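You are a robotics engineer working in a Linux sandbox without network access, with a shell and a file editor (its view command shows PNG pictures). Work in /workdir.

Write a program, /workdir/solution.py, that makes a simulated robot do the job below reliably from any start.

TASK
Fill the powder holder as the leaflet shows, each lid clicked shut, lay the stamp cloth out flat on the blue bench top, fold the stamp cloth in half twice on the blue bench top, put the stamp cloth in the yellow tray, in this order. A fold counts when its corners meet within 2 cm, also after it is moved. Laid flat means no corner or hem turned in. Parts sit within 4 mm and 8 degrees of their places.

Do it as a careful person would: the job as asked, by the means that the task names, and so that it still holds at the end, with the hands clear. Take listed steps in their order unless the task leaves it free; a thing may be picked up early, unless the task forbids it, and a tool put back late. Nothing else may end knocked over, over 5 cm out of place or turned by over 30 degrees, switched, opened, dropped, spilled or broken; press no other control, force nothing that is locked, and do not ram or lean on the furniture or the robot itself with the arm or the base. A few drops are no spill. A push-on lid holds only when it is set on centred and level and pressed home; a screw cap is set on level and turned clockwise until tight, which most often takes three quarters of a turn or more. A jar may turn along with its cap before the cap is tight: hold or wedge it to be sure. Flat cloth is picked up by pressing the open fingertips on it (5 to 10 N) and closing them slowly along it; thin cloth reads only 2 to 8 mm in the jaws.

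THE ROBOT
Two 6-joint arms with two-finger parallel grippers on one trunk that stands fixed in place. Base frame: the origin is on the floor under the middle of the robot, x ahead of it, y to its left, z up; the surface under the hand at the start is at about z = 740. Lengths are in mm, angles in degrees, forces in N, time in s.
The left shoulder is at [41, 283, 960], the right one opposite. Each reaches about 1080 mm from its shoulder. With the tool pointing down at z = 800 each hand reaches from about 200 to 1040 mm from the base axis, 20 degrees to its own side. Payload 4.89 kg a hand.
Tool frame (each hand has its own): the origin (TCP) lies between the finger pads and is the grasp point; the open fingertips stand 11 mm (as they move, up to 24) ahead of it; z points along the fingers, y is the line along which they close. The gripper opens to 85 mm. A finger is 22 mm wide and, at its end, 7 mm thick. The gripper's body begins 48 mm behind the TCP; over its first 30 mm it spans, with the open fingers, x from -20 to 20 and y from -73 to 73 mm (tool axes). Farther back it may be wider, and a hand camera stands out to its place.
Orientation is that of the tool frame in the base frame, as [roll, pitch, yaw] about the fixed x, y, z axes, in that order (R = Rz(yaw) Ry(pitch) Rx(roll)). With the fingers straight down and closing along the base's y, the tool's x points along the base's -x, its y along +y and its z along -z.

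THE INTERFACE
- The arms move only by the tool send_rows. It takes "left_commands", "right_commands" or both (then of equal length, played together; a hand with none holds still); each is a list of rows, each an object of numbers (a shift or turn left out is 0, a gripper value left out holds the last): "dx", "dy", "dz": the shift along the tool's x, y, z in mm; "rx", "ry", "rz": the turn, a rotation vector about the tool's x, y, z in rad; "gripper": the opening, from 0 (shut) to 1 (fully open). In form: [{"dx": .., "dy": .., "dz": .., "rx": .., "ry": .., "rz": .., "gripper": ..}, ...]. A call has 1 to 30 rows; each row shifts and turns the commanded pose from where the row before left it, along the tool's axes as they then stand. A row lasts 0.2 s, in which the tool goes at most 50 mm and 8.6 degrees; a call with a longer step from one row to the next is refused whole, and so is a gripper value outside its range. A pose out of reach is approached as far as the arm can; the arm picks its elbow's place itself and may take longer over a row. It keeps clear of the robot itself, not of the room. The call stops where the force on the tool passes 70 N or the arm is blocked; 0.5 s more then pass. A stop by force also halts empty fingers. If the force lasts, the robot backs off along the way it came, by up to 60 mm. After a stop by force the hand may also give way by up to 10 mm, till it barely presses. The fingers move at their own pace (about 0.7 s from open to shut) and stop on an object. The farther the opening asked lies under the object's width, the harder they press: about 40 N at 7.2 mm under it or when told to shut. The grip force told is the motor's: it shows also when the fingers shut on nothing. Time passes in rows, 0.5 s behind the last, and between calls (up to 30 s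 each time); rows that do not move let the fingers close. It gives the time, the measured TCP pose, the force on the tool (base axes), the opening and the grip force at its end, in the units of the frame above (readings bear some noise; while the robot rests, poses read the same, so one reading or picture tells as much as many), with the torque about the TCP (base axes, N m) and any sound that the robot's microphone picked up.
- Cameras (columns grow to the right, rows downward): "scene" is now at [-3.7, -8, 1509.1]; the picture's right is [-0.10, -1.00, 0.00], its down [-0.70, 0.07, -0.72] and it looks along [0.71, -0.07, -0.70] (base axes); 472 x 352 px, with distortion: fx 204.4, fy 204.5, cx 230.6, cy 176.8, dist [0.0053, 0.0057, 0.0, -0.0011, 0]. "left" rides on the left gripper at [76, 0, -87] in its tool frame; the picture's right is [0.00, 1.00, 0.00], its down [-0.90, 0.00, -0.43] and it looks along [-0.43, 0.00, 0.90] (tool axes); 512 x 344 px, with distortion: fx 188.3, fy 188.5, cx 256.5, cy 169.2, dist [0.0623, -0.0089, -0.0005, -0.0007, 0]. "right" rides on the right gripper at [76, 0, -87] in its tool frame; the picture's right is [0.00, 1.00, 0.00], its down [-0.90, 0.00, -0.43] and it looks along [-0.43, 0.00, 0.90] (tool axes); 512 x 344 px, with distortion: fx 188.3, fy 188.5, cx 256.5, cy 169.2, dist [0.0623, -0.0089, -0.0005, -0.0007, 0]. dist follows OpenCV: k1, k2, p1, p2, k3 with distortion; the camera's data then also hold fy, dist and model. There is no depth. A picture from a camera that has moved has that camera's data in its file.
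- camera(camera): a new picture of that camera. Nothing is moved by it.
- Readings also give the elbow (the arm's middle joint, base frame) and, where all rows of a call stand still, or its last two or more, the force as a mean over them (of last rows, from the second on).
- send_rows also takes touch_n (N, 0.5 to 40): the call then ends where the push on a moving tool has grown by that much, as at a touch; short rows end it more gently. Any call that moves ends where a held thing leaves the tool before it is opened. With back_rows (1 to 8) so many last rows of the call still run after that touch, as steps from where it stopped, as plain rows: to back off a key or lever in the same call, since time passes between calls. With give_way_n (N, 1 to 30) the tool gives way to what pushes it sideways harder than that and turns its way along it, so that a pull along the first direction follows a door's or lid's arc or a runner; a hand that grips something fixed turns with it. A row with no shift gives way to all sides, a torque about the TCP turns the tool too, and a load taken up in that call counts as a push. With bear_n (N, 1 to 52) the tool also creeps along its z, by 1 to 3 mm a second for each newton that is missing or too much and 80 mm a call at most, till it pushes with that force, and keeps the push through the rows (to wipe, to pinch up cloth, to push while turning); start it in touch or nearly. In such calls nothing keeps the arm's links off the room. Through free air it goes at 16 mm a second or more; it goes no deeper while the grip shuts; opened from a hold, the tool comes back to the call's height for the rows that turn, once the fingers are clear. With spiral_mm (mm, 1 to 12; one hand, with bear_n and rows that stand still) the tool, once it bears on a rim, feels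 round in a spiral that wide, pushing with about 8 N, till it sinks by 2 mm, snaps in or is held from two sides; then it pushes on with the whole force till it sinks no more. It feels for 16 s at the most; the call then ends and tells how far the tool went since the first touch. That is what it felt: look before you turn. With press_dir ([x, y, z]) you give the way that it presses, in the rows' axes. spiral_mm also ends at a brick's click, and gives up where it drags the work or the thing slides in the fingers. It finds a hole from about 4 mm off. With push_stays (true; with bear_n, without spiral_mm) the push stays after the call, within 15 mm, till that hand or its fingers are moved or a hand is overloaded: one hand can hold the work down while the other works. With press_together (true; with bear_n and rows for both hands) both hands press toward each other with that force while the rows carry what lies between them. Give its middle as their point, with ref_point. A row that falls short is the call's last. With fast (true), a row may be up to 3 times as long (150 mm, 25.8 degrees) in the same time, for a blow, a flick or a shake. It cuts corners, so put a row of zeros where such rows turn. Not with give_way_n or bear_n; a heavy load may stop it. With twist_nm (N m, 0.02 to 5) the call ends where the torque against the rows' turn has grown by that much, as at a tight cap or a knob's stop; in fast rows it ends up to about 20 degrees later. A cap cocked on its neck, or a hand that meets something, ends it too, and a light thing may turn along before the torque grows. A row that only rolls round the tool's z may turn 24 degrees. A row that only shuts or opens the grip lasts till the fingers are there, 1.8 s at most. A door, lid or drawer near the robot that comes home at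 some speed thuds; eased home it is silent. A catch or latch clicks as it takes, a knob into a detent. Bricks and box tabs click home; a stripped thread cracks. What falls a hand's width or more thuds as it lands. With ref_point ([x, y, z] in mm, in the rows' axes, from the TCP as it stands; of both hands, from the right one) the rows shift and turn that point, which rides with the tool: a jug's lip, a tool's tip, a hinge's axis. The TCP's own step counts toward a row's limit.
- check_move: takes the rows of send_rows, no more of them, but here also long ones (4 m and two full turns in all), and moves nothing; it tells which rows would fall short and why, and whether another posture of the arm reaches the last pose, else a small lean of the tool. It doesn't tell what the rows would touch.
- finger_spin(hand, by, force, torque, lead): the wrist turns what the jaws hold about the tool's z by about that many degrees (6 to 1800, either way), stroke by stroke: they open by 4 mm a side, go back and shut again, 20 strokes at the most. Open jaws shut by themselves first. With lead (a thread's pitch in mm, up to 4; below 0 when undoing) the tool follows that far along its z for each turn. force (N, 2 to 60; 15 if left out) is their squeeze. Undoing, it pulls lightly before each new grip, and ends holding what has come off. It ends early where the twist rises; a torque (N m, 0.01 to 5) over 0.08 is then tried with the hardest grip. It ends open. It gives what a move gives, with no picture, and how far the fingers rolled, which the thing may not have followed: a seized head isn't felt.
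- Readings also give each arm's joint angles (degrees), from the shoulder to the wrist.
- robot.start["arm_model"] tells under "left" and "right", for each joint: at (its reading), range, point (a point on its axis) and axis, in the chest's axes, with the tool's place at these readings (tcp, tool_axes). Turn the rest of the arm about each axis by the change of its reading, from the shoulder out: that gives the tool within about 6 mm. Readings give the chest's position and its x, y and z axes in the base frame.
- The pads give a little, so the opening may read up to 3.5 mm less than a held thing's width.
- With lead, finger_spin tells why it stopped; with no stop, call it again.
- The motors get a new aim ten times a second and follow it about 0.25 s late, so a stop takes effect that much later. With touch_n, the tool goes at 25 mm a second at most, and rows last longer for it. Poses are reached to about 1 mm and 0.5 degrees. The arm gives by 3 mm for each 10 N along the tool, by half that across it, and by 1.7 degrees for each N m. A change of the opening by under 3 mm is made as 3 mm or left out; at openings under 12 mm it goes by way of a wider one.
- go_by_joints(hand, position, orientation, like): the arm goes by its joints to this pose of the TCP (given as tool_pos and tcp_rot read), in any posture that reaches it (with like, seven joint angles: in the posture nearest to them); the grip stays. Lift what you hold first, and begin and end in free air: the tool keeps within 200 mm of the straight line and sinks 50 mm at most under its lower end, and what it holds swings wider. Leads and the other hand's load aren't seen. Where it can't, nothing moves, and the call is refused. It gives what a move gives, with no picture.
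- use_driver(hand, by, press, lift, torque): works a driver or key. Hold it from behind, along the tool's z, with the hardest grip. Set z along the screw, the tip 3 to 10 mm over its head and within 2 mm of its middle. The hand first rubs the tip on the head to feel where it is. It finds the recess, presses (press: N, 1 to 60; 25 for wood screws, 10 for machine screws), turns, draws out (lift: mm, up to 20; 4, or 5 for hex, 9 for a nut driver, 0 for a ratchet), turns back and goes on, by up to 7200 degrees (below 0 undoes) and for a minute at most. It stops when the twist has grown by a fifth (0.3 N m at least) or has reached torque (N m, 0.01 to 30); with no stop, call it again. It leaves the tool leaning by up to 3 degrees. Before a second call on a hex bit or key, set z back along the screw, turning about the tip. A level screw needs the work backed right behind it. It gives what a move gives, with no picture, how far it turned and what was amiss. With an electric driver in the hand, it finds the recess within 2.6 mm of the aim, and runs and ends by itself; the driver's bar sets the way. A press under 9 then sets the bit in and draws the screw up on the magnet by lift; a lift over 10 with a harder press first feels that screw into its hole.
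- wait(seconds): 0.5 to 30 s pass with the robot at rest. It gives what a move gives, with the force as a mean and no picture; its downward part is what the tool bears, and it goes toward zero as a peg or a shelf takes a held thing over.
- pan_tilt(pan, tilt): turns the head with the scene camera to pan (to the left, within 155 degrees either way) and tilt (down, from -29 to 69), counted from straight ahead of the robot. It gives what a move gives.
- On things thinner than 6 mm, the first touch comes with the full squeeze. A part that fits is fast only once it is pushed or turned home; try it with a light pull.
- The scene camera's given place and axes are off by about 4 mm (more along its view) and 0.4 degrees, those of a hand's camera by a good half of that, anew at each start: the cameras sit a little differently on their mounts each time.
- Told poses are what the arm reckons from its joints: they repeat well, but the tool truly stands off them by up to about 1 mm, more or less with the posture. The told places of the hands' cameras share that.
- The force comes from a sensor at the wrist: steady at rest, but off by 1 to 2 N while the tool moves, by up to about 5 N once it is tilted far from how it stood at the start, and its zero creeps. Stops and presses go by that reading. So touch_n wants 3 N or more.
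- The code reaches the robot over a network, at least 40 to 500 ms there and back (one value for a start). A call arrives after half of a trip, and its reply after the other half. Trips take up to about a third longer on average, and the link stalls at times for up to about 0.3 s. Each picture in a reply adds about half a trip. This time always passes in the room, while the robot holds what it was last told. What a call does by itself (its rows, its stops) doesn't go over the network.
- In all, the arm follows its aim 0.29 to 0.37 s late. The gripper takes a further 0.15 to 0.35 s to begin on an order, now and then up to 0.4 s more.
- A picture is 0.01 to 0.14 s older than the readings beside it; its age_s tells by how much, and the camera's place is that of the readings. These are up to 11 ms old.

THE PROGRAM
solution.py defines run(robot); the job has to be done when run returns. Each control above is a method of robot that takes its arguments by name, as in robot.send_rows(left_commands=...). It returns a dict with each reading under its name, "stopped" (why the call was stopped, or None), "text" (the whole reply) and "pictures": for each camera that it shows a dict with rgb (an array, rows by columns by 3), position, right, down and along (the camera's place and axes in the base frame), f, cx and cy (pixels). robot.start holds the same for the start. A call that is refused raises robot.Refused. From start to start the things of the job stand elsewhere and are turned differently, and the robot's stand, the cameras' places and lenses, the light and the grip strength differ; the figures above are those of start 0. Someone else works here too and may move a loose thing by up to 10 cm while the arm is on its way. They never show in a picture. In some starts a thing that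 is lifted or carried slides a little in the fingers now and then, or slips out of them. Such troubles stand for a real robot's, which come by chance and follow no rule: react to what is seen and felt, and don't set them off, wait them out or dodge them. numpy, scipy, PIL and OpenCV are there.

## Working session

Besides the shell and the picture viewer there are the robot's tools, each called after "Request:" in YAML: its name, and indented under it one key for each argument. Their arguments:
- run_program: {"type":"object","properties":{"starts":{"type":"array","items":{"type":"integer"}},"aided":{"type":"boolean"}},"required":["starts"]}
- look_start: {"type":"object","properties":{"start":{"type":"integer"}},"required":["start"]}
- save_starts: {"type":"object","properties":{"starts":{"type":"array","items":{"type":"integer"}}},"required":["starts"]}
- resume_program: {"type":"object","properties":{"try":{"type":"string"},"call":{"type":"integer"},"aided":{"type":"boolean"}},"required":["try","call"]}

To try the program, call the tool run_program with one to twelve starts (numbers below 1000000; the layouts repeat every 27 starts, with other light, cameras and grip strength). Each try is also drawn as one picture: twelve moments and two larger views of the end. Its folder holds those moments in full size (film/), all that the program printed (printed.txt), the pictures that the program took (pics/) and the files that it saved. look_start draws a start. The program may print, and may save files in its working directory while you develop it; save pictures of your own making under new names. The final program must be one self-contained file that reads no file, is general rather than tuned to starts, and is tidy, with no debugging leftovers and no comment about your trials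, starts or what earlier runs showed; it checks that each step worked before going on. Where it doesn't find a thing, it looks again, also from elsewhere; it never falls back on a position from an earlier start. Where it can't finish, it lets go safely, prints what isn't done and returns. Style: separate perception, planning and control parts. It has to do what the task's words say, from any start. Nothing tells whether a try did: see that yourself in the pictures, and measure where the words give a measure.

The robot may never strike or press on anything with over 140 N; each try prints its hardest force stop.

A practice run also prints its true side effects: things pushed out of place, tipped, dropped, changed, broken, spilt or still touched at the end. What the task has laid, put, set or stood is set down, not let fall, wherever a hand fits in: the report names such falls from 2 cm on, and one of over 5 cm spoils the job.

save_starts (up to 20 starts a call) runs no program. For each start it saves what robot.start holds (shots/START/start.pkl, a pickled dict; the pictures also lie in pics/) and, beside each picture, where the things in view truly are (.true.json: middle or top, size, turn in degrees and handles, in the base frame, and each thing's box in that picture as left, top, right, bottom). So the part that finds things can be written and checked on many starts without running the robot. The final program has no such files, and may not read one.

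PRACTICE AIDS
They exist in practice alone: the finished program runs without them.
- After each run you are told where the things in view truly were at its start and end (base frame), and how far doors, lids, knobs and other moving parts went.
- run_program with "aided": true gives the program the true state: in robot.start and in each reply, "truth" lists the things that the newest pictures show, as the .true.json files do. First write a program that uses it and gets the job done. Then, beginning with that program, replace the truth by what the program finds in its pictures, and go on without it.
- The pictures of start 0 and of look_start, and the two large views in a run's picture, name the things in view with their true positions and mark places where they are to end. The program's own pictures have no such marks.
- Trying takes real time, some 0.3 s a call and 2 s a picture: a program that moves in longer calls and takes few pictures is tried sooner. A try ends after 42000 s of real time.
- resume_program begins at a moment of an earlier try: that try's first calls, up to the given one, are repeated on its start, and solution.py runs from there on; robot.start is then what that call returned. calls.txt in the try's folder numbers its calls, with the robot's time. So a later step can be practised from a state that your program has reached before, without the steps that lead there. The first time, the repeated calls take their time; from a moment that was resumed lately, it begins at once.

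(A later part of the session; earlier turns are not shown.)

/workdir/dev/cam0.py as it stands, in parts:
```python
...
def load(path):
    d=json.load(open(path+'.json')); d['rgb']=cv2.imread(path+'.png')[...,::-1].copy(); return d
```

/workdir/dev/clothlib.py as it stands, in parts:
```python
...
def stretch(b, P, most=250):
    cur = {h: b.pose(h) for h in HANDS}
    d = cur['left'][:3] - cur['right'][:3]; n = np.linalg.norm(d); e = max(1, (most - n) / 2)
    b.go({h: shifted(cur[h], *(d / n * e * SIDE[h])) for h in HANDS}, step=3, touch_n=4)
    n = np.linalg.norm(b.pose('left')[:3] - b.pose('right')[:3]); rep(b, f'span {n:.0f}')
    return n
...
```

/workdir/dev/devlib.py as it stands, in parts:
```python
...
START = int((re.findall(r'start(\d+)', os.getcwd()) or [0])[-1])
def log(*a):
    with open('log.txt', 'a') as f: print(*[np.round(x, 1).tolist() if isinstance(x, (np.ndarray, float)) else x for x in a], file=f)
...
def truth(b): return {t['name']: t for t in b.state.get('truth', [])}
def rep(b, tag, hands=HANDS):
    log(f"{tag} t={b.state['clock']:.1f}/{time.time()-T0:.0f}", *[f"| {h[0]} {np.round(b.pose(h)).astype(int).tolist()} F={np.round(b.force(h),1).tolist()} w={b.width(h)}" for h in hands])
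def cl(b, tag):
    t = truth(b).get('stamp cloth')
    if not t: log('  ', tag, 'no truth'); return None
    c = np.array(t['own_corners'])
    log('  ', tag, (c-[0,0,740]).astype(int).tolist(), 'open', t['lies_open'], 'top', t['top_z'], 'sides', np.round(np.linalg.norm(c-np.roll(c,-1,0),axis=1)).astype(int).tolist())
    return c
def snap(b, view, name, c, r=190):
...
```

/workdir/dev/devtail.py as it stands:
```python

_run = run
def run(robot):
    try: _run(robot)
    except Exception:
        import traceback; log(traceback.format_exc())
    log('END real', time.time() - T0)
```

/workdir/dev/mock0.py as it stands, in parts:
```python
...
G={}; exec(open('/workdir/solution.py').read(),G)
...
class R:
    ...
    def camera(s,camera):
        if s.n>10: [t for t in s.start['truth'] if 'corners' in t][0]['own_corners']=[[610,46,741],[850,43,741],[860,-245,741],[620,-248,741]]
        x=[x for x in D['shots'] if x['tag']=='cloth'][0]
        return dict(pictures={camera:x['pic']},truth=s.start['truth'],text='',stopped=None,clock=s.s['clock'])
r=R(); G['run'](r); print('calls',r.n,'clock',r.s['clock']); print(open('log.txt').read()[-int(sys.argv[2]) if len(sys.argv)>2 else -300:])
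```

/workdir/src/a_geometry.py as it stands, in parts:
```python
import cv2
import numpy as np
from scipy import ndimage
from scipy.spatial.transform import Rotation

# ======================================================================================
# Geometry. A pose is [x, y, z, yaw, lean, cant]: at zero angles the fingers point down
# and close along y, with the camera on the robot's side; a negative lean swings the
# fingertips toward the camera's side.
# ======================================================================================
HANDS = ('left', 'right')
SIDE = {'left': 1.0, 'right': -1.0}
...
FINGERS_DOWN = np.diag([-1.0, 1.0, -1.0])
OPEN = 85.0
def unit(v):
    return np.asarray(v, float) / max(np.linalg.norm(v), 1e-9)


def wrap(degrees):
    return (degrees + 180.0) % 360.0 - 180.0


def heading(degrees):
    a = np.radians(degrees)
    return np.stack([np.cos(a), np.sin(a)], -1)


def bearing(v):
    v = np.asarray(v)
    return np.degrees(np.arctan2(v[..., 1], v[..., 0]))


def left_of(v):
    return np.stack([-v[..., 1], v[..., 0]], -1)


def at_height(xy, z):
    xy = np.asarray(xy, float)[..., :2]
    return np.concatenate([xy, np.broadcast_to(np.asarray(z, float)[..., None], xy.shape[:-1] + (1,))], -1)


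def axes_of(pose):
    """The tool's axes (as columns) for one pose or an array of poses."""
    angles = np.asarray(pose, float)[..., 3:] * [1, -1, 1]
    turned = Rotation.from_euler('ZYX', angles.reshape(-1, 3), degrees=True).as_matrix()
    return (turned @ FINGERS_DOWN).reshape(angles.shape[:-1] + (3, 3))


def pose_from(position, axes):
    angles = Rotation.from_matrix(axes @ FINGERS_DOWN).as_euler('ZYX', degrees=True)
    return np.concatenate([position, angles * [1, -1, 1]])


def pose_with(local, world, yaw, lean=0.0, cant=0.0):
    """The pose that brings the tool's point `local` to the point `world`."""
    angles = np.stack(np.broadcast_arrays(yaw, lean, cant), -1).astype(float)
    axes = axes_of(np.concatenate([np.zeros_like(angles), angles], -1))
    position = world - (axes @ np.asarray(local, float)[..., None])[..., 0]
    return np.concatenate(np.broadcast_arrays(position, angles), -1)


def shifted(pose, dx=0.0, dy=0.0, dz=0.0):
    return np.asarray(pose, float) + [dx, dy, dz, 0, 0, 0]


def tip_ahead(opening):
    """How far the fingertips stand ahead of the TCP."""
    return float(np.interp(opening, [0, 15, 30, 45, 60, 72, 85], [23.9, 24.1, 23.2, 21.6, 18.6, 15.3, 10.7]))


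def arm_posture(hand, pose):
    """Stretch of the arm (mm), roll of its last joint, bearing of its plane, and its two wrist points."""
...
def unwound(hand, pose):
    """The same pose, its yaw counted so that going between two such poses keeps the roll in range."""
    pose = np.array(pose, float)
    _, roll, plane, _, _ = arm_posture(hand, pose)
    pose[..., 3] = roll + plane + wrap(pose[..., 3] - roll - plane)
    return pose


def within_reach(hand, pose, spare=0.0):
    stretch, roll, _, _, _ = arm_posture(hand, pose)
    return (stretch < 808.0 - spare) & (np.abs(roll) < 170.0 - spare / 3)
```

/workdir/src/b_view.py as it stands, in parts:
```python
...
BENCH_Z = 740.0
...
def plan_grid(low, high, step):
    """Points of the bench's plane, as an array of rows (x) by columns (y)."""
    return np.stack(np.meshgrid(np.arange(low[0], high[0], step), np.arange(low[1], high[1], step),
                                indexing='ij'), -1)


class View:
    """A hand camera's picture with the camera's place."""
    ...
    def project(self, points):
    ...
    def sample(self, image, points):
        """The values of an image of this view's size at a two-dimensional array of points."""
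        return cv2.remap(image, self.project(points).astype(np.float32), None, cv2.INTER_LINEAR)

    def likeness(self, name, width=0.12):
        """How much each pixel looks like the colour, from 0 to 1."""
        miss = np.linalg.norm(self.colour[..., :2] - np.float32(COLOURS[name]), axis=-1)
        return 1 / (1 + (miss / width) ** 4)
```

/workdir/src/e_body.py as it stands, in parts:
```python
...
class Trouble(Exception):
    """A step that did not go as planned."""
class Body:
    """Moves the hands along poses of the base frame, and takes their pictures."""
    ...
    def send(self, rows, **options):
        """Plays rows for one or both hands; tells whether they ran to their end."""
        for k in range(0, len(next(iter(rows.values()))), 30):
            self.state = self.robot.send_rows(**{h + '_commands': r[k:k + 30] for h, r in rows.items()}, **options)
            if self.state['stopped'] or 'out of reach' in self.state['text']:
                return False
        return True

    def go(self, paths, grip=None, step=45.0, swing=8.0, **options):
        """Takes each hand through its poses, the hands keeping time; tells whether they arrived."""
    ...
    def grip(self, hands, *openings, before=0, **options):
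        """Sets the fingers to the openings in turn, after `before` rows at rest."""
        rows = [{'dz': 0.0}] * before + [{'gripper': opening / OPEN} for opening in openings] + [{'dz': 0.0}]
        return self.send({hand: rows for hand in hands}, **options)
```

View /workdir/tmp/a.png

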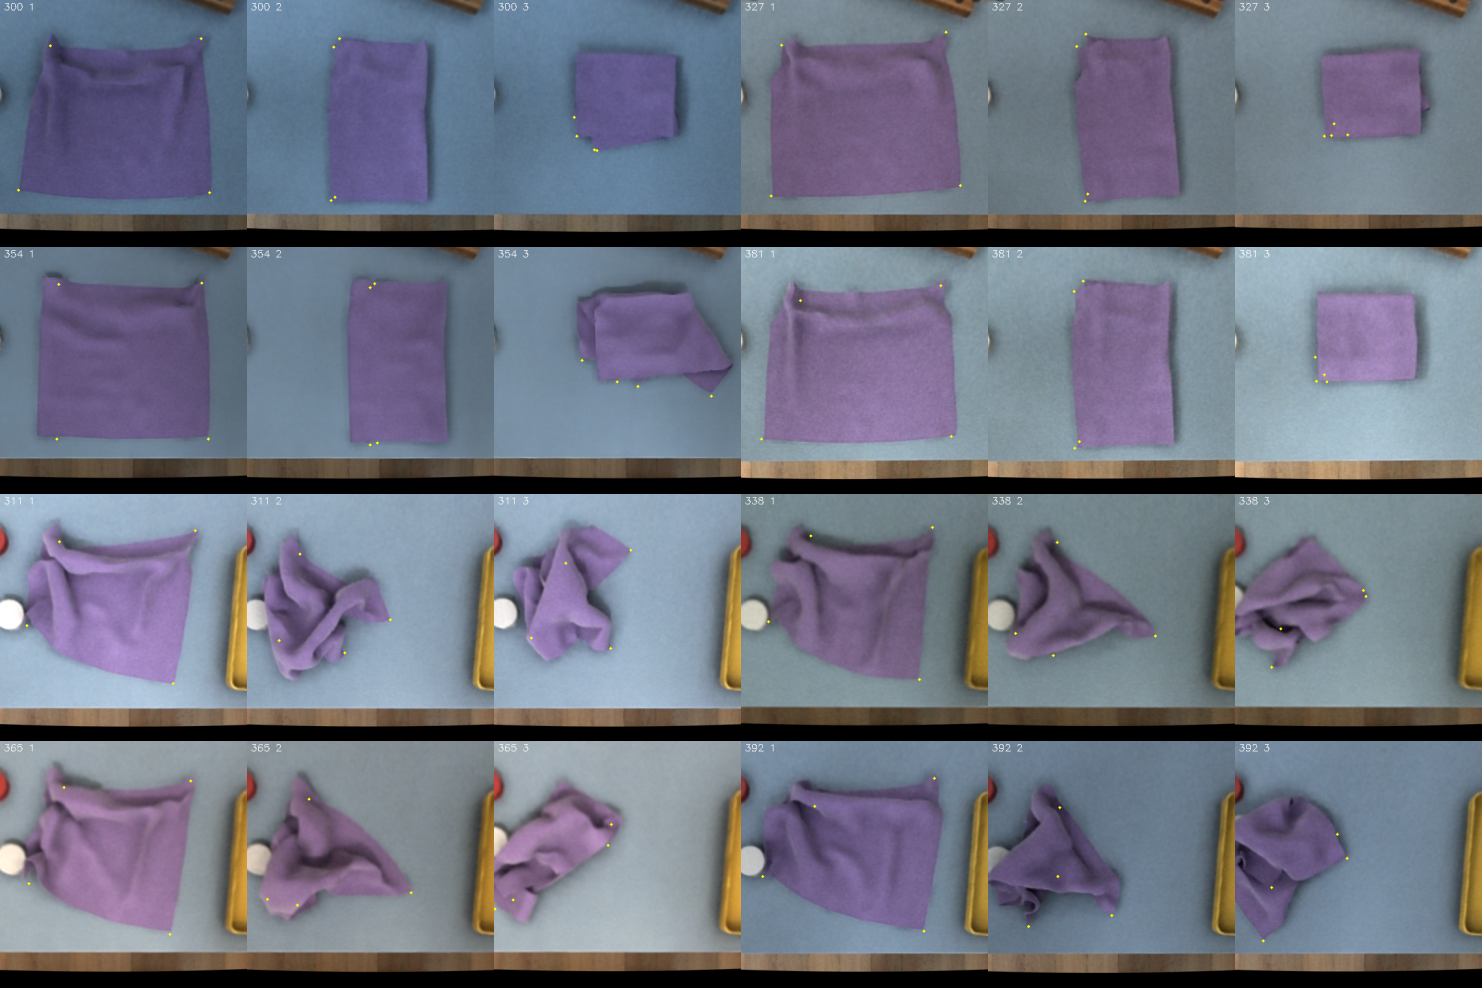

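```bash
cd /workdir
cat > src/c2_cloth_sight.py <<'E'


# ======================================================================================
# Perception: the cloth.
# ======================================================================================

CLOTH_SIZE = np.array([298.0, 240.0])


class Cloth:
    """The cloth's outline on the bench, and the four-sided figure that fits it best.

    The figure's corners and the outline's tips go counter-clockwise, a long side first.
    """

    def __init__(self, outline, whole):
        self.outline, self.whole = outline, whole
        moments = cv2.moments(outline)
        self.centre = np.array([moments['m10'], moments['m01']]) / moments['m00']
        self.spread = moments['m00'] / CLOTH_SIZE.prod()
        _, size, turn = cv2.minAreaRect(outline)
        self.size = np.sort(size)[::-1]
        self.turn = turn if size[0] > size[1] else turn + 90
        self.ends = [int(np.argmax(outline @ heading(self.turn + a))) for a in (225, 315, 45, 135)]
        self.tips = outline[self.ends].astype(float)
        lines = [self._side(self.ends[k], self.ends[(k + 1) % 4]) for k in range(4)]
        crossings = np.array([np.cross(lines[k - 1], lines[k]) for k in range(4)])
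        self.corners = crossings[:, :2] / np.where(np.abs(crossings[:, 2:]) > 1e-6, crossings[:, 2:], 1e-6)
        self.sides = np.linalg.norm(np.roll(self.corners, -1, 0) - self.corners, axis=1)
        self.gaps = np.linalg.norm(self.corners - self.tips, axis=1)

    @classmethod
    def seen_in(cls, view, near):
        """The largest patch of the cloth's colour round that place, or None."""
        low = np.asarray(near[:2]) - 330
        points = at_height(plan_grid(low, low + 660, 1.0), BENCH_Z + 2)
        clear = view.sample(view.clear, points)
        patch = cv2.GaussianBlur(view.sample(view.likeness('purple', 0.18), points) * clear, (0, 0), 1) > 0.5
        patch = cv2.morphologyEx(np.uint8(patch), cv2.MORPH_OPEN, np.ones((3, 3)))
        contours, _ = cv2.findContours(patch, cv2.RETR_EXTERNAL, cv2.CHAIN_APPROX_NONE)
        contour = max(contours, key=cv2.contourArea, default=None)
        if contour is None or cv2.contourArea(contour) < 4000:
            return None
        cells = contour[:, 0, ::-1]
        whole = cv2.erode(clear, np.ones((9, 9)), borderValue=0)[tuple(cells.T)].min() > 0.5
        outline = np.float32(ndimage.gaussian_filter1d(cells + low, 1.5, axis=0, mode='wrap'))
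        return cls(outline if cv2.contourArea(outline, True) > 0 else outline[::-1].copy(), whole)

    def _side(self, first, last):
        """The line, as [a, b, c] of ax + by + c = 0, along the outline between two of its points."""
        count = max((last - first) % len(self.outline), 8)
        points = self.outline[(first + np.arange(count // 12, count - count // 12)) % len(self.outline)]
        vx, vy, x, y = cv2.fitLine(points, cv2.DIST_HUBER, 1.0, 0.01, 0.01).ravel()
        return np.array([-vy, vx, vy * x - vx * y], float)

    def wedge(self, index, reach):
        """The outline's angle at one of its points, and the way into the cloth from there."""
        ring = np.roll(self.outline, -index, 0) - self.outline[index]
        beyond = np.linalg.norm(ring, axis=1) > reach
        ahead, behind = bearing(ring[beyond.argmax()]), bearing(ring[::-1][beyond[::-1].argmax()])
        angle = (behind - ahead) % 360
        return angle, heading(ahead + angle / 2)

    def points(self):
        """Where the outline is pointed like a corner: (index, how unlike a corner) for each such place."""
        indices = np.arange(0, len(self.outline), 2)
        angles = np.array([[self.wedge(i, reach)[0] for reach in (14, 30)] for i in indices])
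        mean = angles.mean(1)
        best = (mean == ndimage.minimum_filter1d(mean, 25, mode='wrap')) & (mean < 145)
        return list(zip(indices[best], np.maximum(angles[best] - [100, 95], 0).mean(1)))
E
cat > tmp/c4.py <<'E'
import pickle,glob,sys
for f in ('a_geometry','b_view','c2_cloth_sight'): exec(open(f'src/{f}.py').read())
np.set_printoptions(precision=0,suppress=True,linewidth=200)
for f in sorted(glob.glob(sys.argv[1])):
    d=pickle.load(open(f,'rb')); v=View(d['pic'],d['cast']); t=d['truth']['stamp cloth']
    c=Cloth.seen_in(v,t['centre']); o=np.array(t['own_corners'])[:,:2]
    k=[np.linalg.norm(o-p,axis=1).argmin() for p in c.corners]
    if t['lies_open']>.8 or len(sys.argv)>2: print(f[5:8],f[14:17],f[-5],'open',t['lies_open'],'spread %.3f'%c.spread,c.whole,'sides',c.sides,'true',np.linalg.norm(np.roll(o[k],-1,0)-o[k],axis=1),'gaps',c.gaps,'off',(c.corners-o[k]).ravel())
E
python3 tmp/c4.py 'runs/01[01]*/top_*.pkl'
```

```text
010 354 1 open 0.93 spread 0.946 True sides [272. 244. 296. 239.] true [233. 235. 294. 242.] gaps [ 9. 18.  8.  9.] off [-5. -1. 11. 39. -2.  1. -3. -1.]
010 354 3 open 0.86 spread 0.886 True sides [251. 244. 307. 230.] true [220. 208. 294. 175.] gaps [19. 22.  8. 10.] off [54.  4. 42. 35.  1.  6.  0. -6.]
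010 367 2 open 0.94 spread 0.957 True sides [293. 246. 285. 236.] true [288. 219. 283. 236.] gaps [ 0. 27.  7.  6.] off [-3.  1. 20.  5. -8. -1. -4. -3.]
010 367 3 open 0.94 spread 0.960 True sides [285. 240. 292. 240.] true [289. 220. 289. 235.] gaps [ 5. 16.  6.  3.] off [-0.  2. 14. -3. -6.  2. -5. -2.]
010 381 1 open 0.95 spread 0.982 True sides [283. 249. 298. 243.] true [225. 216. 293. 241.] gaps [ 5. 38.  6.  8.] off [-2. -7. 35. 57. -4. -2. -4. -8.]
010 381 2 open 0.96 spread 0.988 True sides [284. 244. 301. 245.] true [227. 216. 296. 244.] gaps [ 5. 36.  6.  6.] off [-1. -7. 33. 55. -0.  2. -2. -4.]
010 381 3 open 0.96 spread 0.984 True sides [289. 242. 297. 247.] true [228. 216. 292. 244.] gaps [ 3. 41.  8.  5.] off [ 2. -8. 32. 58.  0.  2. -2. -3.]
011 300 1 open 0.87 spread 0.878 True sides [243. 230. 307. 231.] true [232. 227. 294. 237.] gaps [17. 20. 13. 13.] off [-17.  -3.  -5.   8.  -9.   6. -11.  -7.]
011 327 1 open 0.91 spread 0.904 True sides [270. 234. 297. 228.] true [254. 233. 291. 237.] gaps [10. 27.  6.  9.] off [-15.  -1.  -3.  16.  -5.  -0.  -6.  -6.]
011 354 1 open 0.85 spread 0.853 True sides [253. 238. 268. 230.] true [220. 238. 233. 240.] gaps [11.  7.  4.  9.] off [-10.  -7.   4.  26.   4.  31.  -0.  -4.]
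011 381 1 open 0.88 spread 0.910 True sides [270. 229. 301. 234.] true [217. 221. 292. 233.] gaps [13. 32.  8. 10.] off [ -4. -13.   8.  42.  -6.  -1.  -6. -10.]
```

```bash
cd /workdir && cat > src/d1_space.py <<'E'


# ======================================================================================
# Planning: free space and routes.
# ======================================================================================

PARKED = {hand: np.array([620.0, 470.0 * SIDE[hand], 930.0]) for hand in HANDS}
TRAVEL_Z = 860.0


class Block:
    """Something that stands on the bench: an upright box with rounded corners."""

    def __init__(self, centre, top, half=(0.0, 0.0), turn=0.0, radius=0.0):
        self.centre, self.top, self.half, self.turn, self.radius = np.array(centre[:2], float), top, half, turn, radius

    def gap(self, points):
        """Distance from the outline, seen from above."""
        offset, along = np.asarray(points)[..., :2] - self.centre, heading(self.turn)
        beyond = np.abs(np.stack([offset @ along, offset @ left_of(along)], -1)) - self.half
        return np.linalg.norm(np.maximum(beyond, 0), axis=-1) + np.minimum(beyond.max(-1), 0) - self.radius

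    def distance(self, points):
        return np.hypot(np.maximum(self.gap(points), 0), np.maximum(points[..., 2] - self.top, 0))


def hand_balls(hand, poses, opening):
    """Balls that cover the fingers, palm, camera and wrist at these poses: their centres and radii."""
    tip, half = tip_ahead(opening), opening / 2
    right_half = [(x, half + 3.5, tip - 4, 4.5) for x in (-7, 0, 7)] + [(x, half + 5, tip - 16, 6) for x in (-6, 6)]
    right_half += [(0, half + 9, tip - 32, 12), (0, half + 14, tip - 50, 16), (0, 40 + half / 3, -60, 21),
                   (0, 22, -68, 22), (76, 32, -94, 21)]
    balls = np.array(right_half + [(x, -y, z, r) for x, y, z, r in right_half] + [
        (76, 0, -94, 21), (46, 0, -112, 22), (0, 0, -112, 42), (0, 0, -158, 43), (0, 0, -200, 50), (0, 0, -242, 58)])
    poses = np.asarray(poses, float)
    centres = poses[..., None, :3] + balls[:, :3] @ np.swapaxes(axes_of(poses), -1, -2)
    return np.concatenate([centres, arm_posture(hand, poses)[3][..., None, :]], -2), np.append(balls[:, 3], 60)


def clearance(hand, poses, opening, blocks):
    """How near the hand comes to the blocks, or its body to the bench, at each pose."""
    centres, radii = hand_balls(hand, poses, opening)
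    distance = np.where(radii > 10, centres[..., 2] - BENCH_Z, np.inf)
    for block in blocks:
        distance = np.minimum(distance, block.distance(centres))
    return (distance - radii).min(-1)


def hands_apart(left, right, opening=OPEN):
    """How near the two hands come to each other at each pair of poses."""
    (a, a_radii), (b, b_radii) = hand_balls('left', left, opening), hand_balls('right', right, opening)
    distance = np.linalg.norm(a[..., :, None, :] - b[..., None, :, :], axis=-1)
    return (distance - a_radii[:, None] - b_radii).min((-1, -2))


def traced(poses, count=10):
    """Evenly spaced poses along each leg of a path."""
    return np.concatenate([np.linspace(a, b, count) for a, b in zip(poses, poses[1:])])


def route(hand, start, goal, opening, blocks, height=TRAVEL_Z, margin=8.0):
    """Five poses that lead from start to goal, over all that stands on the bench; None if none are found."""
    goal = unwound(hand, goal)
    up, over = (np.array([*pose[:2], max(pose[2], height), *pose[3:]]) for pose in (start, goal))
    middle = (up + over) / 2
    inward = np.append(unit(PARKED[hand][:2] * [0.1, 0.9] - middle[:2]), np.zeros(4))
    for pull in (0, 60, 130, 220):
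        for share in (0.5, 0.0, 1.0):
            via = middle + inward * pull
            via[3:] = up[3:] + (over[3:] - up[3:]) * share
            poses = traced([up, via, over], 14)
            ends = min(margin, clearance(hand, [up, over], opening, blocks).min() - 1)
            if within_reach(hand, poses, -3).all() and clearance(hand, poses, opening, blocks).min() > ends:
                return np.array([start, up, via, over, goal])
    return None
E
cat > src/d3_cloth_plan.py <<'E'


# ======================================================================================
# Planning: the cloth.
# ======================================================================================

def pinch_options(hand, point, closing, opening, blocks, moves=(), swerves=(0,)):
    """Poses with the fingertips on the bench at that point, from which the hand can make those moves, with costs."""
    swerve, flip, lean = (a.ravel() for a in np.meshgrid(swerves, (-90, 90), (0, 10, -10, 20, -20, 30, -30)))
    lowest = np.stack([11.0 * np.sign(lean), 0 * lean, np.full(lean.shape, tip_ahead(opening))], -1)
    poses = unwound(hand, pose_with(lowest, at_height(point, BENCH_Z), closing + swerve + flip, lean))
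    path = poses[:, None] + np.array([[*move, 0, 0, 0] for move in [(0, 0, 0), (0, 0, 90), *moves]])
    rolls = arm_posture(hand, path)[1]
    good = within_reach(hand, path, 3).all(1) & (np.ptp(rolls, axis=1) < 180)
    good &= clearance(hand, path, opening + 6, blocks).min(1) > 2
    costs = np.abs(lean) + 0.4 * np.abs(swerve) + 0.04 * np.abs(rolls[:, 0])
    order = [k for k in np.argsort(costs) if good[k]][:10]
    return poses[order], costs[order]


def pinch_pair(points, closings, opening, blocks, moves=(), swerves=(0,), turn=0.0):
    """The best poses for both hands to pinch at once and then turn as a pair, with their cost; or None."""
    (left, left_costs), (right, right_costs) = (
        pinch_options(hand, point, closing, opening, blocks, moves, swerves)
        for hand, point, closing in zip(HANDS, points, closings))
    if not len(left) or not len(right):
        return None
    apart = hands_apart(left[:, None], right[None], opening)
    costs = left_costs[:, None] + right_costs + 0.3 * np.maximum(60 - apart, 0) + 1e4 * (apart < 22)
    costs += 1e4 * (np.abs(left[:, None, 3] + turn + 15) > 150) + 1e4 * (np.abs(right[:, 3] + turn - 15) > 150)
    i, j = np.unravel_index(costs.argmin(), costs.shape)
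    return (costs[i, j], {'left': left[i], 'right': right[j]}) if costs[i, j] < 1e4 else None


def plan_lift(cloth, pairs, depth, opening, blocks):
    """Pinches at one of the pairs (index, index, cost) of the outline's points; None if none can be reached."""
    plans = []
    for first, second, cost in pairs:
        for indices in ((first, second), (second, first)):
            tips = cloth.outline[list(indices)]
            inward = np.array([cloth.wedge(index, 32)[1] for index in indices])
            turn = wrap(90 - bearing(tips[0] - tips[1]))
            plan = abs(turn) < 115 and pinch_pair(tips + inward * depth, bearing(inward) + 90, opening, blocks,
                                                  swerves=(0, 20, -20, 40, -40, 65, -65, 90), turn=turn)
            if plan:
                plans.append((cost + 0.3 * plan[0] + 0.25 * abs(turn), plan[1]))
    return min(plans, key=lambda plan: plan[0], default=(0, None))[1]


def likely_hems(cloth):
    """Pairs of points of a crumpled cloth that may be the two ends of a hem, as plan_lift takes them."""
    pairs = []
    for (first, first_flaw), (second, second_flaw) in itertools.combinations(cloth.points(), 2):
        start, end = cloth.outline[[first, second]]
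        across = (cloth.outline - start) @ left_of(unit(end - start))
        outside = min(across.max(), -across.min())
        if 120 < np.linalg.norm(end - start) < 310:
            pairs.append((first, second, 0.6 * (first_flaw + second_flaw) + 0.6 * outside))
    return sorted(pairs, key=lambda pair: pair[2])[:8]


def fold_moves(half, way, back):
    """Moves that lift a cloth by its middle line and lay both halves down, trailing, toward `way`."""
    steps = [(back, 40), (0, half + 15), (10, half - 15), (0.55 * half, 0.5 * half), (half + 5, 25), (half + 30, 8)]
    return [(*(way * (forward - back)), up) for forward, up in steps]


def plan_fold(corners, opening, inset, goal, blocks):
    """Pinches and moves that halve the first side of the figure and leave the cloth near the goal; or None."""
    middles = np.array([corners[:2].mean(0), corners[2:].mean(0)])
    length = corners[1] - corners[0] + corners[2] - corners[3]
    half, along, across = np.linalg.norm(length) / 4, unit(length), unit(middles[1] - middles[0])
    points = middles + inset * np.array([across, -across])
    plans = []
    for order, way, back in itertools.product((1, -1), (along, -along), (0, 30, 60, 90)):
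        moves = fold_moves(half, way, back)
        plan = pinch_pair(points[::order], [bearing(along)] * 2, opening, blocks, moves)
        if plan:
            end = middles.mean(0) + way * (half / 2 + 30 - back)
            plans.append((plan[0] + 0.3 * np.linalg.norm(end - goal), plan[1], moves))
    return min(plans, key=lambda plan: plan[0], default=(0, None, None))[1:]
E
sed -i '1s/^/import itertools\n\n/' src/a_geometry.py
cat >> src/e_body.py <<'E'

    def travel(self, goals, blocks, grip=None, height=TRAVEL_Z):
        """Takes empty hands to their goals, together where there is room for that, else in turn."""
        routes = {hand: route(hand, self.pose(hand), goal, max(self.width(hand), grip or 0), blocks, height)
                  for hand, goal in goals.items()}
        if any(poses is None for poses in routes.values()):
            raise Trouble('there is no free way for the hand')
        for stages in ([HANDS], [HANDS[:1], HANDS[1:]], [HANDS[1:], HANDS[:1]]):
            now = {hand: self.pose(hand) for hand in HANDS}
            least = min(15, hands_apart(*now.values()) - 1)
            for stage in stages:
                ways = {h: traced(routes[h]) if h in stage and h in routes else now[h][None] for h in HANDS}
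                if hands_apart(*ways.values(), opening=60).min() < least:
                    break
                now = {hand: ways[hand][-1] for hand in HANDS}
            else:
                for paths in ({h: routes[h][1:] for h in stage if h in routes} for stage in stages):
                    if paths and not self.go(paths, grip, step=60, swing=18):
                        raise Trouble('the hand was stopped on its way')
                return
        raise Trouble("the hands are in each other's way")

    def parked(self, hand):
        """A pose out of the other hand's way."""
        return np.array([*PARKED[hand], np.clip(self.pose(hand)[3], -150, 150), 0, 0])
E
cat > src/g_cloth.py <<'E'


# ======================================================================================
# Control: the cloth.
# ======================================================================================

def other(hand):
    return HANDS[hand == 'left']


class ClothWork:
    """Lays the cloth flat, folds it twice and puts it in the tray."""

    def __init__(self, body, world):
        self.body, self.world = body, world
        self.near = world.cloth.centre
        self.line = world.cloth_line()

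    def look(self, hand=None):
        body = self.body
        hand = hand or ('left' if self.near[1] > -20 else 'right')
        pose = [self.near[0] + 15, self.near[1], 1040, 0, 0, 0]
        body.travel({hand: pose, other(hand): body.parked(other(hand))}, self.world.blocks(), OPEN)
        cloth = Cloth.seen_in(body.look(hand), self.near)
        self.near = cloth.centre
        return cloth

    def holds(self, hands, least=1.2):
        return all(self.body.width(hand) > least for hand in hands)

    def touch_down(self, poses, opening):
        body = self.body
        body.travel({hand: shifted(pose, dz=75) for hand, pose in poses.items()}, self.world.blocks(), opening, 835)
        body.go({hand: [shifted(pose, dz=z) for z in (45, 20, 9, 4)] for hand, pose in poses.items()}, step=32)

    def pinch(self, poses, opening):
        """Presses the fingertips on the cloth and closes them slowly; tells whether each hand has it."""
        self.touch_down(poses, opening)
        closing = [{'dx': 0.1 * (-1) ** k, 'gripper': width / OPEN}
                   for k, width in enumerate(np.arange(opening - 5, 13, -5))]
        rows = [{'dz': 0.0}] * 4 + closing + [{'gripper': 0.0}, {'dz': 0.0}]
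        self.body.send(dict.fromkeys(poses, rows), bear_n=7)
        return self.holds(poses)

    def let_go(self, hands, opening=26):
        body = self.body
        body.grip(hands, opening, before=3, bear_n=3)
        self.rise(hands)

    def rise(self, hands):
        body = self.body
        body.go({hand: [shifted(body.pose(hand), dz=z) for z in (12, 35, 80)] for hand in hands})

    def lay(self, poses, opening, centre):
        """Lifts the cloth by two points, draws it taut between them and lays it down trailing."""
        body, front = self.body, self.world.front
        if not self.pinch(poses, opening):
            self.let_go(HANDS, opening)
            return False
        across = (poses['left'] - poses['right'])[:2]
        turn = wrap(90 - bearing(across))
        trails_near = (centre - poses['left'][:2]) @ left_of(across) > 0
        span = min(np.linalg.norm(across), 210)

        def path(*steps):
            paths = {}
            for hand in HANDS:
                paths[hand] = []
                for x, z, tilt in steps:
                    axes = axes_of([0, 0, 0, 0, tilt, 0]) @ FINGERS_DOWN @ axes_of([0, 0, 0, poses[hand][3] + turn, 0, 0])
                    tip = [front + x, self.line + SIDE[hand] * span / 2, BENCH_Z + z]
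                    paths[hand].append(pose_from(tip - 23 * axes[:, 2], axes))
            return paths

        body.go({hand: [shifted(body.pose(hand), dz=z) for z in (15, 35, 60)] for hand in HANDS})
        if self.holds(HANDS) and body.go(path((130, 290, 0)), step=35):
            span = 280
            body.go(path((130, 290, 0)), step=4, touch_n=4)
            span = body.pose('left')[1] - body.pose('right')[1] - SLACK
            if trails_near:
                done = (self.holds(HANDS, 0.5) and body.go(path((-45, 260, 0), (-45, 50, 0)), step=35)
                        and body.go(path((20, 35, 0), (212, 25, 0), (230, 8, 0)), step=24))
            else:
                done = self.holds(HANDS, 0.5) and body.go(
                    path((285, 275, 22), (295, 225, 22), (200, 150, 10), (100, 50, 0), (50, 25, 0), (42, 8, 0)), step=22)
            if done:
                self.after_lay(trails_near, opening, span)
                self.near = np.array([front + 135, self.line])
                return True
        span = min(span, 180)
        body.go(path((130, 300, 0), (130, 30, 0), (130, 15, 0)), step=25)
        self.let_go(HANDS)
        self.near = np.array([front + 135, self.line])
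        return False

    def smooth(self, cloth, hem):
        """Presses on both corners of a hem and draws them out to where they lie on a flat cloth."""
        body = self.body
        ends = [hem, hem + 1] if cloth.tips[hem, 1] > cloth.tips[hem + 1, 1] else [hem + 1, hem]
        base = cloth.tips[[3 - k for k in ends]]
        along = unit(base[0] - base[1])
        away = left_of(along) * np.sign((cloth.centre - base[0]) @ left_of(along))
        middle = base.mean(0) + away * (CLOTH_SIZE[1] + 8)
        middle[0] = max(middle[0], self.world.front + 6)
        pulls = middle + np.outer([1, -1], along) * (CLOTH_SIZE[0] / 2 + 5) - cloth.tips[ends]
        inward = np.array([cloth.wedge(cloth.ends[k], 25)[1] for k in ends])
        plan = pinch_pair(cloth.tips[ends] + inward * 17, bearing(inward), 0, self.world.blocks(),
                          [(*pull, 0) for pull in pulls], swerves=(0, 30, -30, 60, -60, 90))
        if plan is None:
            return False
        self.touch_down(plan[1], 0)
        body.grip(HANDS, before=3, bear_n=PRESS)
        body.go({hand: shifted(body.pose(hand), *pull) for hand, pull in zip(HANDS, pulls)}, step=5, bear_n=PRESS)
        self.rise(HANDS)
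        return True

    def fold(self, corners, opening, goal):
        body = self.body
        poses, moves = plan_fold(corners, opening, 14, goal, self.world.blocks())
        self.pinch(poses, opening)
        held = {hand: body.pose(hand) for hand in HANDS}
        body.go({hand: [shifted(held[hand], *move) for move in moves[:2]] for hand in HANDS}, step=20)
        self.mid_fold()
        body.go({hand: [shifted(held[hand], *move) for move in moves[2:]] for hand in HANDS}, step=15)
        self.let_go(HANDS)
        self.near = corners.mean(0) + moves[-2][:2] - unit(np.subtract(moves[-1], moves[1])[:2]) * 40
        return unit(np.subtract(moves[-1], moves[1])[:2])
E
cat > dev/e9.py <<'E'

VAR = (START - 297) // 27
SLACK = (6, 16)[VAR // 4 % 2]; PRESS = (3, 6)[VAR // 2 % 2]
class W:
    def __init__(s, T):
        s.T = T; s.front = T['blue bench top']['top'][0] - 269
        s.cloth = type('c', (), dict(centre=np.array(T['stamp cloth']['centre'][:2])))
    def cloth_line(s): return -100
    def blocks(s):
        H, Y = s.T['powder holder'], s.T['yellow tray']
        return [Block(H['centre'], 758, (161, 37), H['yaw']), Block(Y['centre'], 762, (100, 105), Y['yaw'])]
N = [0]
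_look = ClothWork.look; _blook = Body.look; _pinch = ClothWork.pinch
def blook(self, hand):
    p = self.robot.camera(camera=hand); self.state = dict(self.state, truth=p.get('truth', []))
    self.view = View(p['pictures'][hand], self.cast[hand]); self.cast[hand] = self.view.cast; self.pic = p['pictures'][hand]
    return self.view
Body.look = blook
def look(self, hand=None):
    c = _look(self, hand); b = self.body; name = f'{N[0]:02d}'; N[0] += 1
    snap(b, b.view, name, c.centre); pickle.dump(dict(pic=b.pic, cast=b.view.cast, truth=truth(b)), open(f'top_{name}.pkl', 'wb'))
    cl(b, name); log('      seen %.3f' % c.spread, np.linalg.norm(np.roll(c.tips, -1, 0) - c.tips, axis=1).round(), 'call', b.state['clock'])
    return c
ClothWork.look = look
def pinch(self, poses, opening):
    r = _pinch(self, poses, opening); rep(self.body, 'pinched', poses); return r
ClothWork.pinch = pinch
def after_lay(self, far, opening, span):
    b = self.body; rep(b, f'laid span {span:.0f}')
    if VAR % 2:
        b.grip(HANDS, opening, before=3, bear_n=PRESS)
        b.go({h: shifted(b.pose(h), 14 if far else -12, SIDE[h] * 20) for h in HANDS}, step=5, bear_n=PRESS); self.rise(HANDS)
    else: self.let_go(HANDS, opening)
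ClothWork.after_lay = after_lay
def mid_fold(self): rep(self.body, 'fold. up'); cl(self.body, 'up')
ClothWork.mid_fold = mid_fold
def run(robot):
    b = Body(robot); T = truth(b)
    T.setdefault('yellow tray', dict(centre=[786, -443, 751], yaw=-94)); w = W(T); job = ClothWork(b, w); last = None; smoothed = 0; fails = 0
    for turn in range(7):
        c = job.look(); L = np.linalg.norm(np.roll(c.tips, -1, 0) - c.tips, axis=1); short = np.tile(CLOTH_SIZE, 2) - L
        if short.max() < 7 and c.spread > .975: log('FLAT'); break
        if turn == 6: break
        if c.spread > .72:
            good = 0 if short[0] < short[2] else 2; bad = 2 - good
            sharp = max(c.wedge(c.ends[k], 20)[0] for k in (bad, bad + 1)) < 115
            if short[good] < 15 and sharp and short.max() < 65 and not smoothed and turn > 1:
                log('smooth', bad); smoothed = 1
                if job.smooth(c, bad): continue
            pairs = [(c.ends[k], c.ends[k + 1], short[k]) for k in (0, 2)]; op = 36; d = 23
        else: pairs = likely_hems(c); op = 44; d = 24
        smoothed = 0
        P = plan_lift(c, pairs, d + 4 * fails, op + 6 * fails, w.blocks())
        fails = 0 if job.lay(P, op + 6 * fails, c.centre) else fails + 1
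    job.fold(c.corners, 44, np.array([w.front + 135, -90]))
    c = job.look()
    way = job.fold(c.corners, (54, 64)[VAR % 2], np.array([w.front + 130, -90]))
    c = job.look('right')
    k = np.argmax([(c.corners[i] + c.corners[(i + 1) % 4]) @ way for i in range(4)]); a, e = c.corners[k], c.corners[(k + 1) % 4]
    out = -left_of(unit(e - a)); m = (a + e) / 2; kind = VAR % 3
    p, close, op = [(m - out * 12, bearing(out) + 90, 56), (c.centre, bearing(out), 80), (m - out * 14, bearing(out), 56)][kind]
    P = {'right': pinch_options('right', p, close, op, [])[0][0]}
    job.pinch(P, op); h = b.pose('right'); Y = T['yellow tray']; tc = np.array(Y['centre'][:2])
    turn = (Y['yaw'] - bearing(out) + 45) % 90 - 45; o2 = heading(bearing(out) + turn); yaw = h[3] + turn
    end = tc + o2 * ((p - c.centre) @ out)
    b.go({'right': [shifted(h, dz=40), shifted(h, dz=150)]}, step=20); rep(b, 'carry', ['right']); cl(b, 'carry'); robot.camera(camera='scene')
    run_in = 0 if kind == 1 else 1
    b.go({'right': [[*(end - o2 * 115 * run_in), h[2] + 150, yaw, 0, 0]]}, step=25)
    b.go({'right': [[*(end - o2 * s * run_in), h[2] + z, yaw, 0, 0] for s, z in ((112, 110), (65, 70), (15, 30), (0, 14))]}, step=15); cl(b, 'in')
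    job.let_go(['right'], op if kind < 2 else 36); job.near = tc
    job.look('right')
E
cat > dev/build.sh <<'E'
cd /workdir; cat src/a_geometry.py src/b_view.py src/c2_cloth_sight.py src/d1_space.py src/d3_cloth_plan.py src/e_body.py src/g_cloth.py dev/devlib.py "$@" dev/devtail.py > solution.py
E
bash dev/build.sh dev/e9.py; cat > dev/mock1.py <<'E'
"""dry run with synthetic flat-cloth pictures"""
import re
src=open('/workdir/dev/mock0.py').read()
src=src.replace("        return dict(pictures={camera:x['pic']}","""        import cv2
        s.k=getattr(s,'k',0)+(camera!='scene'); pic=dict(x['pic'])
        if s.k>1 and camera!='scene':
            M=Ro.from_euler('xyz',s.s[camera+'_tcp_rot'],degrees=True).as_matrix()
            pic.update(position=s.s[camera+'_tool_pos']+M@[76,0,-87],right=M@[0,1,0],down=M@[-.9,0,-.43],along=M@[-.43,0,.9])
            v=G['View'](dict(pic),np.zeros(2)); im=np.zeros((344,512,3),np.uint8); im[:]=np.median(x['pic']['rgb'][60:120,330:380].reshape(-1,3),0)
            q={2:[[610,46],[850,10],[860,-235],[612,-250]],3:[[620,30],[850,46],[850,-250],[620,-235]],4:[[610,49],[850,49],[850,-249],[610,-249]],5:[[610,-20],[850,-20],[850,-168],[610,-168]],6:[[670,-20],[790,-20],[790,-168],[670,-168]]}.get(s.k,[[720,-370],[840,-370],[840,-510],[720,-510]])
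            q=G['traced'](np.array(q+q[:1],float)); cv2.fillPoly(im,[np.int32(v.project(G['at_height'](q,742))*16)],(im[0,0]*np.exp([-.12,-.41,-.19])).tolist(),cv2.LINE_AA,4); pic['rgb']=im
        return dict(pictures={camera:pic}""")
exec(src)
E
python3 dev/mock1.py 300 9000 | grep -v "open 0" | cut -c1-150
```

```text
call 35 right out of reach [830. -11. 855.  -0. -10.   0.] [814. -18.]
calls 35 clock 84.7
      seen 0.372 [184.0, 90.0, 210.0, 204.0] call 2.3
pinched t=10.4/0 | l [807, -97, 767, 13, 10, 0] F=[0.0, 0.0, 0.0] w=2 | r [771, -256, 766, 141, 0, 0] F=[0.0, 0.0, 0.0] w=2
laid span 274 t=24.3/0 | l [830, 37, 771, 26, 0, 0] F=[0.0, 0.0, 0.0] w=2 | r [830, -237, 771, 154, 0, 0] F=[0.0, 0.0, 0.0] w=2
      seen 0.932 [245.0, 242.0, 294.0, 248.0] call 30.4
pinched t=37.3/1 | l [626, 28, 767, -49, 0, 0] F=[0.0, 0.0, 0.0] w=2 | r [628, -233, 767, 46, 0, 0] F=[0.0, 0.0, 0.0] w=2
laid span 274 t=49.5/1 | l [642, 37, 771, -49, 0, 0] F=[0.0, 0.0, 0.0] w=2 | r [642, -237, 771, 45, 0, 0] F=[0.0, 0.0, 0.0] w=2
      seen 0.911 [295.0, 230.0, 264.0, 229.0] call 55.2
smooth 2
      seen 1.008 [297.0, 239.0, 297.0, 238.0] call 66.8
FLAT
pinched t=74.5/1 | l [624, -100, 766, 0, 0, 0] F=[0.0, 0.0, 0.0] w=2 | r [830, -100, 767, 0, -10, 0] F=[0.0, 0.0, 0.0] w=2
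fold. up t=77.2/1 | l [624, -190, 930, 0, 0, 0] F=[0.0, 0.0, 0.0] w=2 | r [830, -190, 932, 0, -10, 0] F=[0.0, 0.0, 0.0] w=2
Traceback (most recent call last):
  File "<string>", line 723, in run
  File "<string>", line 704, in run
  File "<string>", line 668, in look
  File "<string>", line 514, in look
  File "<string>", line 473, in travel
Trouble: there is no free way for the hand

END real 1.4
```

```bash
cd /workdir && python3 - <<'E'
s=open('src/d3_cloth_plan.py').read()
s=s.replace("[(0, 0, 0), (0, 0, 90), *moves]])","[(0, 0, 0), (0, 0, 95), *moves]\n                                      + [(x, y, 95) for x, y, _ in moves[-1:]]])")
s=s.replace("""    rolls = arm_posture(hand, path)[1]
""","""    stretch, rolls = arm_posture(hand, path)[:2]
""").replace("0.04 * np.abs(rolls[:, 0])","0.04 * np.abs(rolls[:, 0]) + 0.2 * np.maximum(stretch.max(1) - 780, 0)")
open('src/d3_cloth_plan.py','w').write(s)
E
bash dev/build.sh dev/e9.py; for s in 300 327 354; do python3 dev/mock1.py $s 9000 | grep -v "open 0" | cut -c1-150 | sed -n '1,2p;/FLAT/,$p'; done
```

```text
calls 53 clock 130.10000000000002
      seen 0.372 [184.0, 90.0, 210.0, 204.0] call 2.3
FLAT
pinched t=74.5/1 | l [631, -100, 767, 0, 10, 0] F=[0.0, 0.0, 0.0] w=2 | r [837, -100, 766, 0, 0, 0] F=[0.0, 0.0, 0.0] w=2
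fold. up t=77.2/1 | l [631, -190, 932, 0, 10, 0] F=[0.0, 0.0, 0.0] w=2 | r [837, -190, 930, 0, 0, 0] F=[0.0, 0.0, 0.0] w=2
      seen 0.505 [238.0, 147.0, 239.0, 147.0] call 87.8
pinched t=95.9/1 | l [730, -41, 765, -90, 10, 0] F=[0.0, 0.0, 0.0] w=2 | r [731, -155, 764, 90, 0, 0] F=[0.0, 0.0, 0.0] w=2
fold. up t=98.4/1 | l [820, -41, 901, -90, 10, 0] F=[0.0, 0.0, 0.0] w=2 | r [821, -155, 900, 90, 0, 0] F=[0.0, 0.0, 0.0] w=2
      seen 0.251 [147.0, 118.0, 147.0, 118.0] call 108.4
pinched t=115.3/2 | r [682, -94, 763, 0, 0, 0] F=[0.0, 0.0, 0.0] w=2
carry t=117.6/2 | r [682, -94, 913, 0, 0, 0] F=[0.0, 0.0, 0.0] w=2
      seen 0.242 [139.0, 120.0, 139.0, 120.0] call 130.1
END real 1.8

calls 55 clock 134.70000000000002
      seen 0.372 [184.0, 90.0, 210.0, 204.0] call 2.3
FLAT
pinched t=77.9/1 | l [631, -100, 767, 0, 10, 0] F=[0.0, 0.0, 0.0] w=2 | r [837, -100, 766, 0, 0, 0] F=[0.0, 0.0, 0.0] w=2
fold. up t=80.6/1 | l [631, -190, 932, 0, 10, 0] F=[0.0, 0.0, 0.0] w=2 | r [837, -190, 930, 0, 0, 0] F=[0.0, 0.0, 0.0] w=2
      seen 0.505 [238.0, 147.0, 239.0, 147.0] call 91.2
pinched t=99.7/1 | l [730, -41, 763, -90, 10, 0] F=[0.0, 0.0, 0.0] w=2 | r [731, -155, 762, 90, 0, 0] F=[0.0, 0.0, 0.0] w=2
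fold. up t=102.2/1 | l [820, -41, 899, -90, 10, 0] F=[0.0, 0.0, 0.0] w=2 | r [821, -155, 897, 90, 0, 0] F=[0.0, 0.0, 0.0] w=2
      seen 0.251 [147.0, 118.0, 147.0, 118.0] call 112.2
pinched t=120.5/2 | r [730, -94, 756, 90, 0, 0] F=[0.0, 0.0, 0.0] w=2
carry t=122.8/2 | r [730, -94, 906, 90, 0, 0] F=[0.0, 0.0, 0.0] w=2
      seen 0.242 [139.0, 120.0, 139.0, 120.0] call 134.7
END real 1.7

calls 53 clock 130.9
      seen 0.372 [184.0, 90.0, 210.0, 204.0] call 2.3
FLAT
pinched t=74.5/1 | l [631, -100, 767, 0, 10, 0] F=[0.0, 0.0, 0.0] w=2 | r [837, -100, 766, 0, 0, 0] F=[0.0, 0.0, 0.0] w=2
fold. up t=77.2/1 | l [631, -190, 932, 0, 10, 0] F=[0.0, 0.0, 0.0] w=2 | r [837, -190, 930, 0, 0, 0] F=[0.0, 0.0, 0.0] w=2
      seen 0.505 [238.0, 147.0, 239.0, 147.0] call 87.8
pinched t=95.9/1 | l [730, -41, 765, -90, 10, 0] F=[0.0, 0.0, 0.0] w=2 | r [731, -155, 764, 90, 0, 0] F=[0.0, 0.0, 0.0] w=2
fold. up t=98.4/1 | l [820, -41, 901, -90, 10, 0] F=[0.0, 0.0, 0.0] w=2 | r [821, -155, 900, 90, 0, 0] F=[0.0, 0.0, 0.0] w=2
      seen 0.251 [147.0, 118.0, 147.0, 118.0] call 108.4
pinched t=115.7/1 | r [684, -94, 763, 90, 0, 0] F=[0.0, 0.0, 0.0] w=2
carry t=118.0/1 | r [684, -94, 913, 90, 0, 0] F=[0.0, 0.0, 0.0] w=2
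      seen 0.242 [139.0, 120.0, 139.0, 120.0] call 130.9
END real 1.7
```

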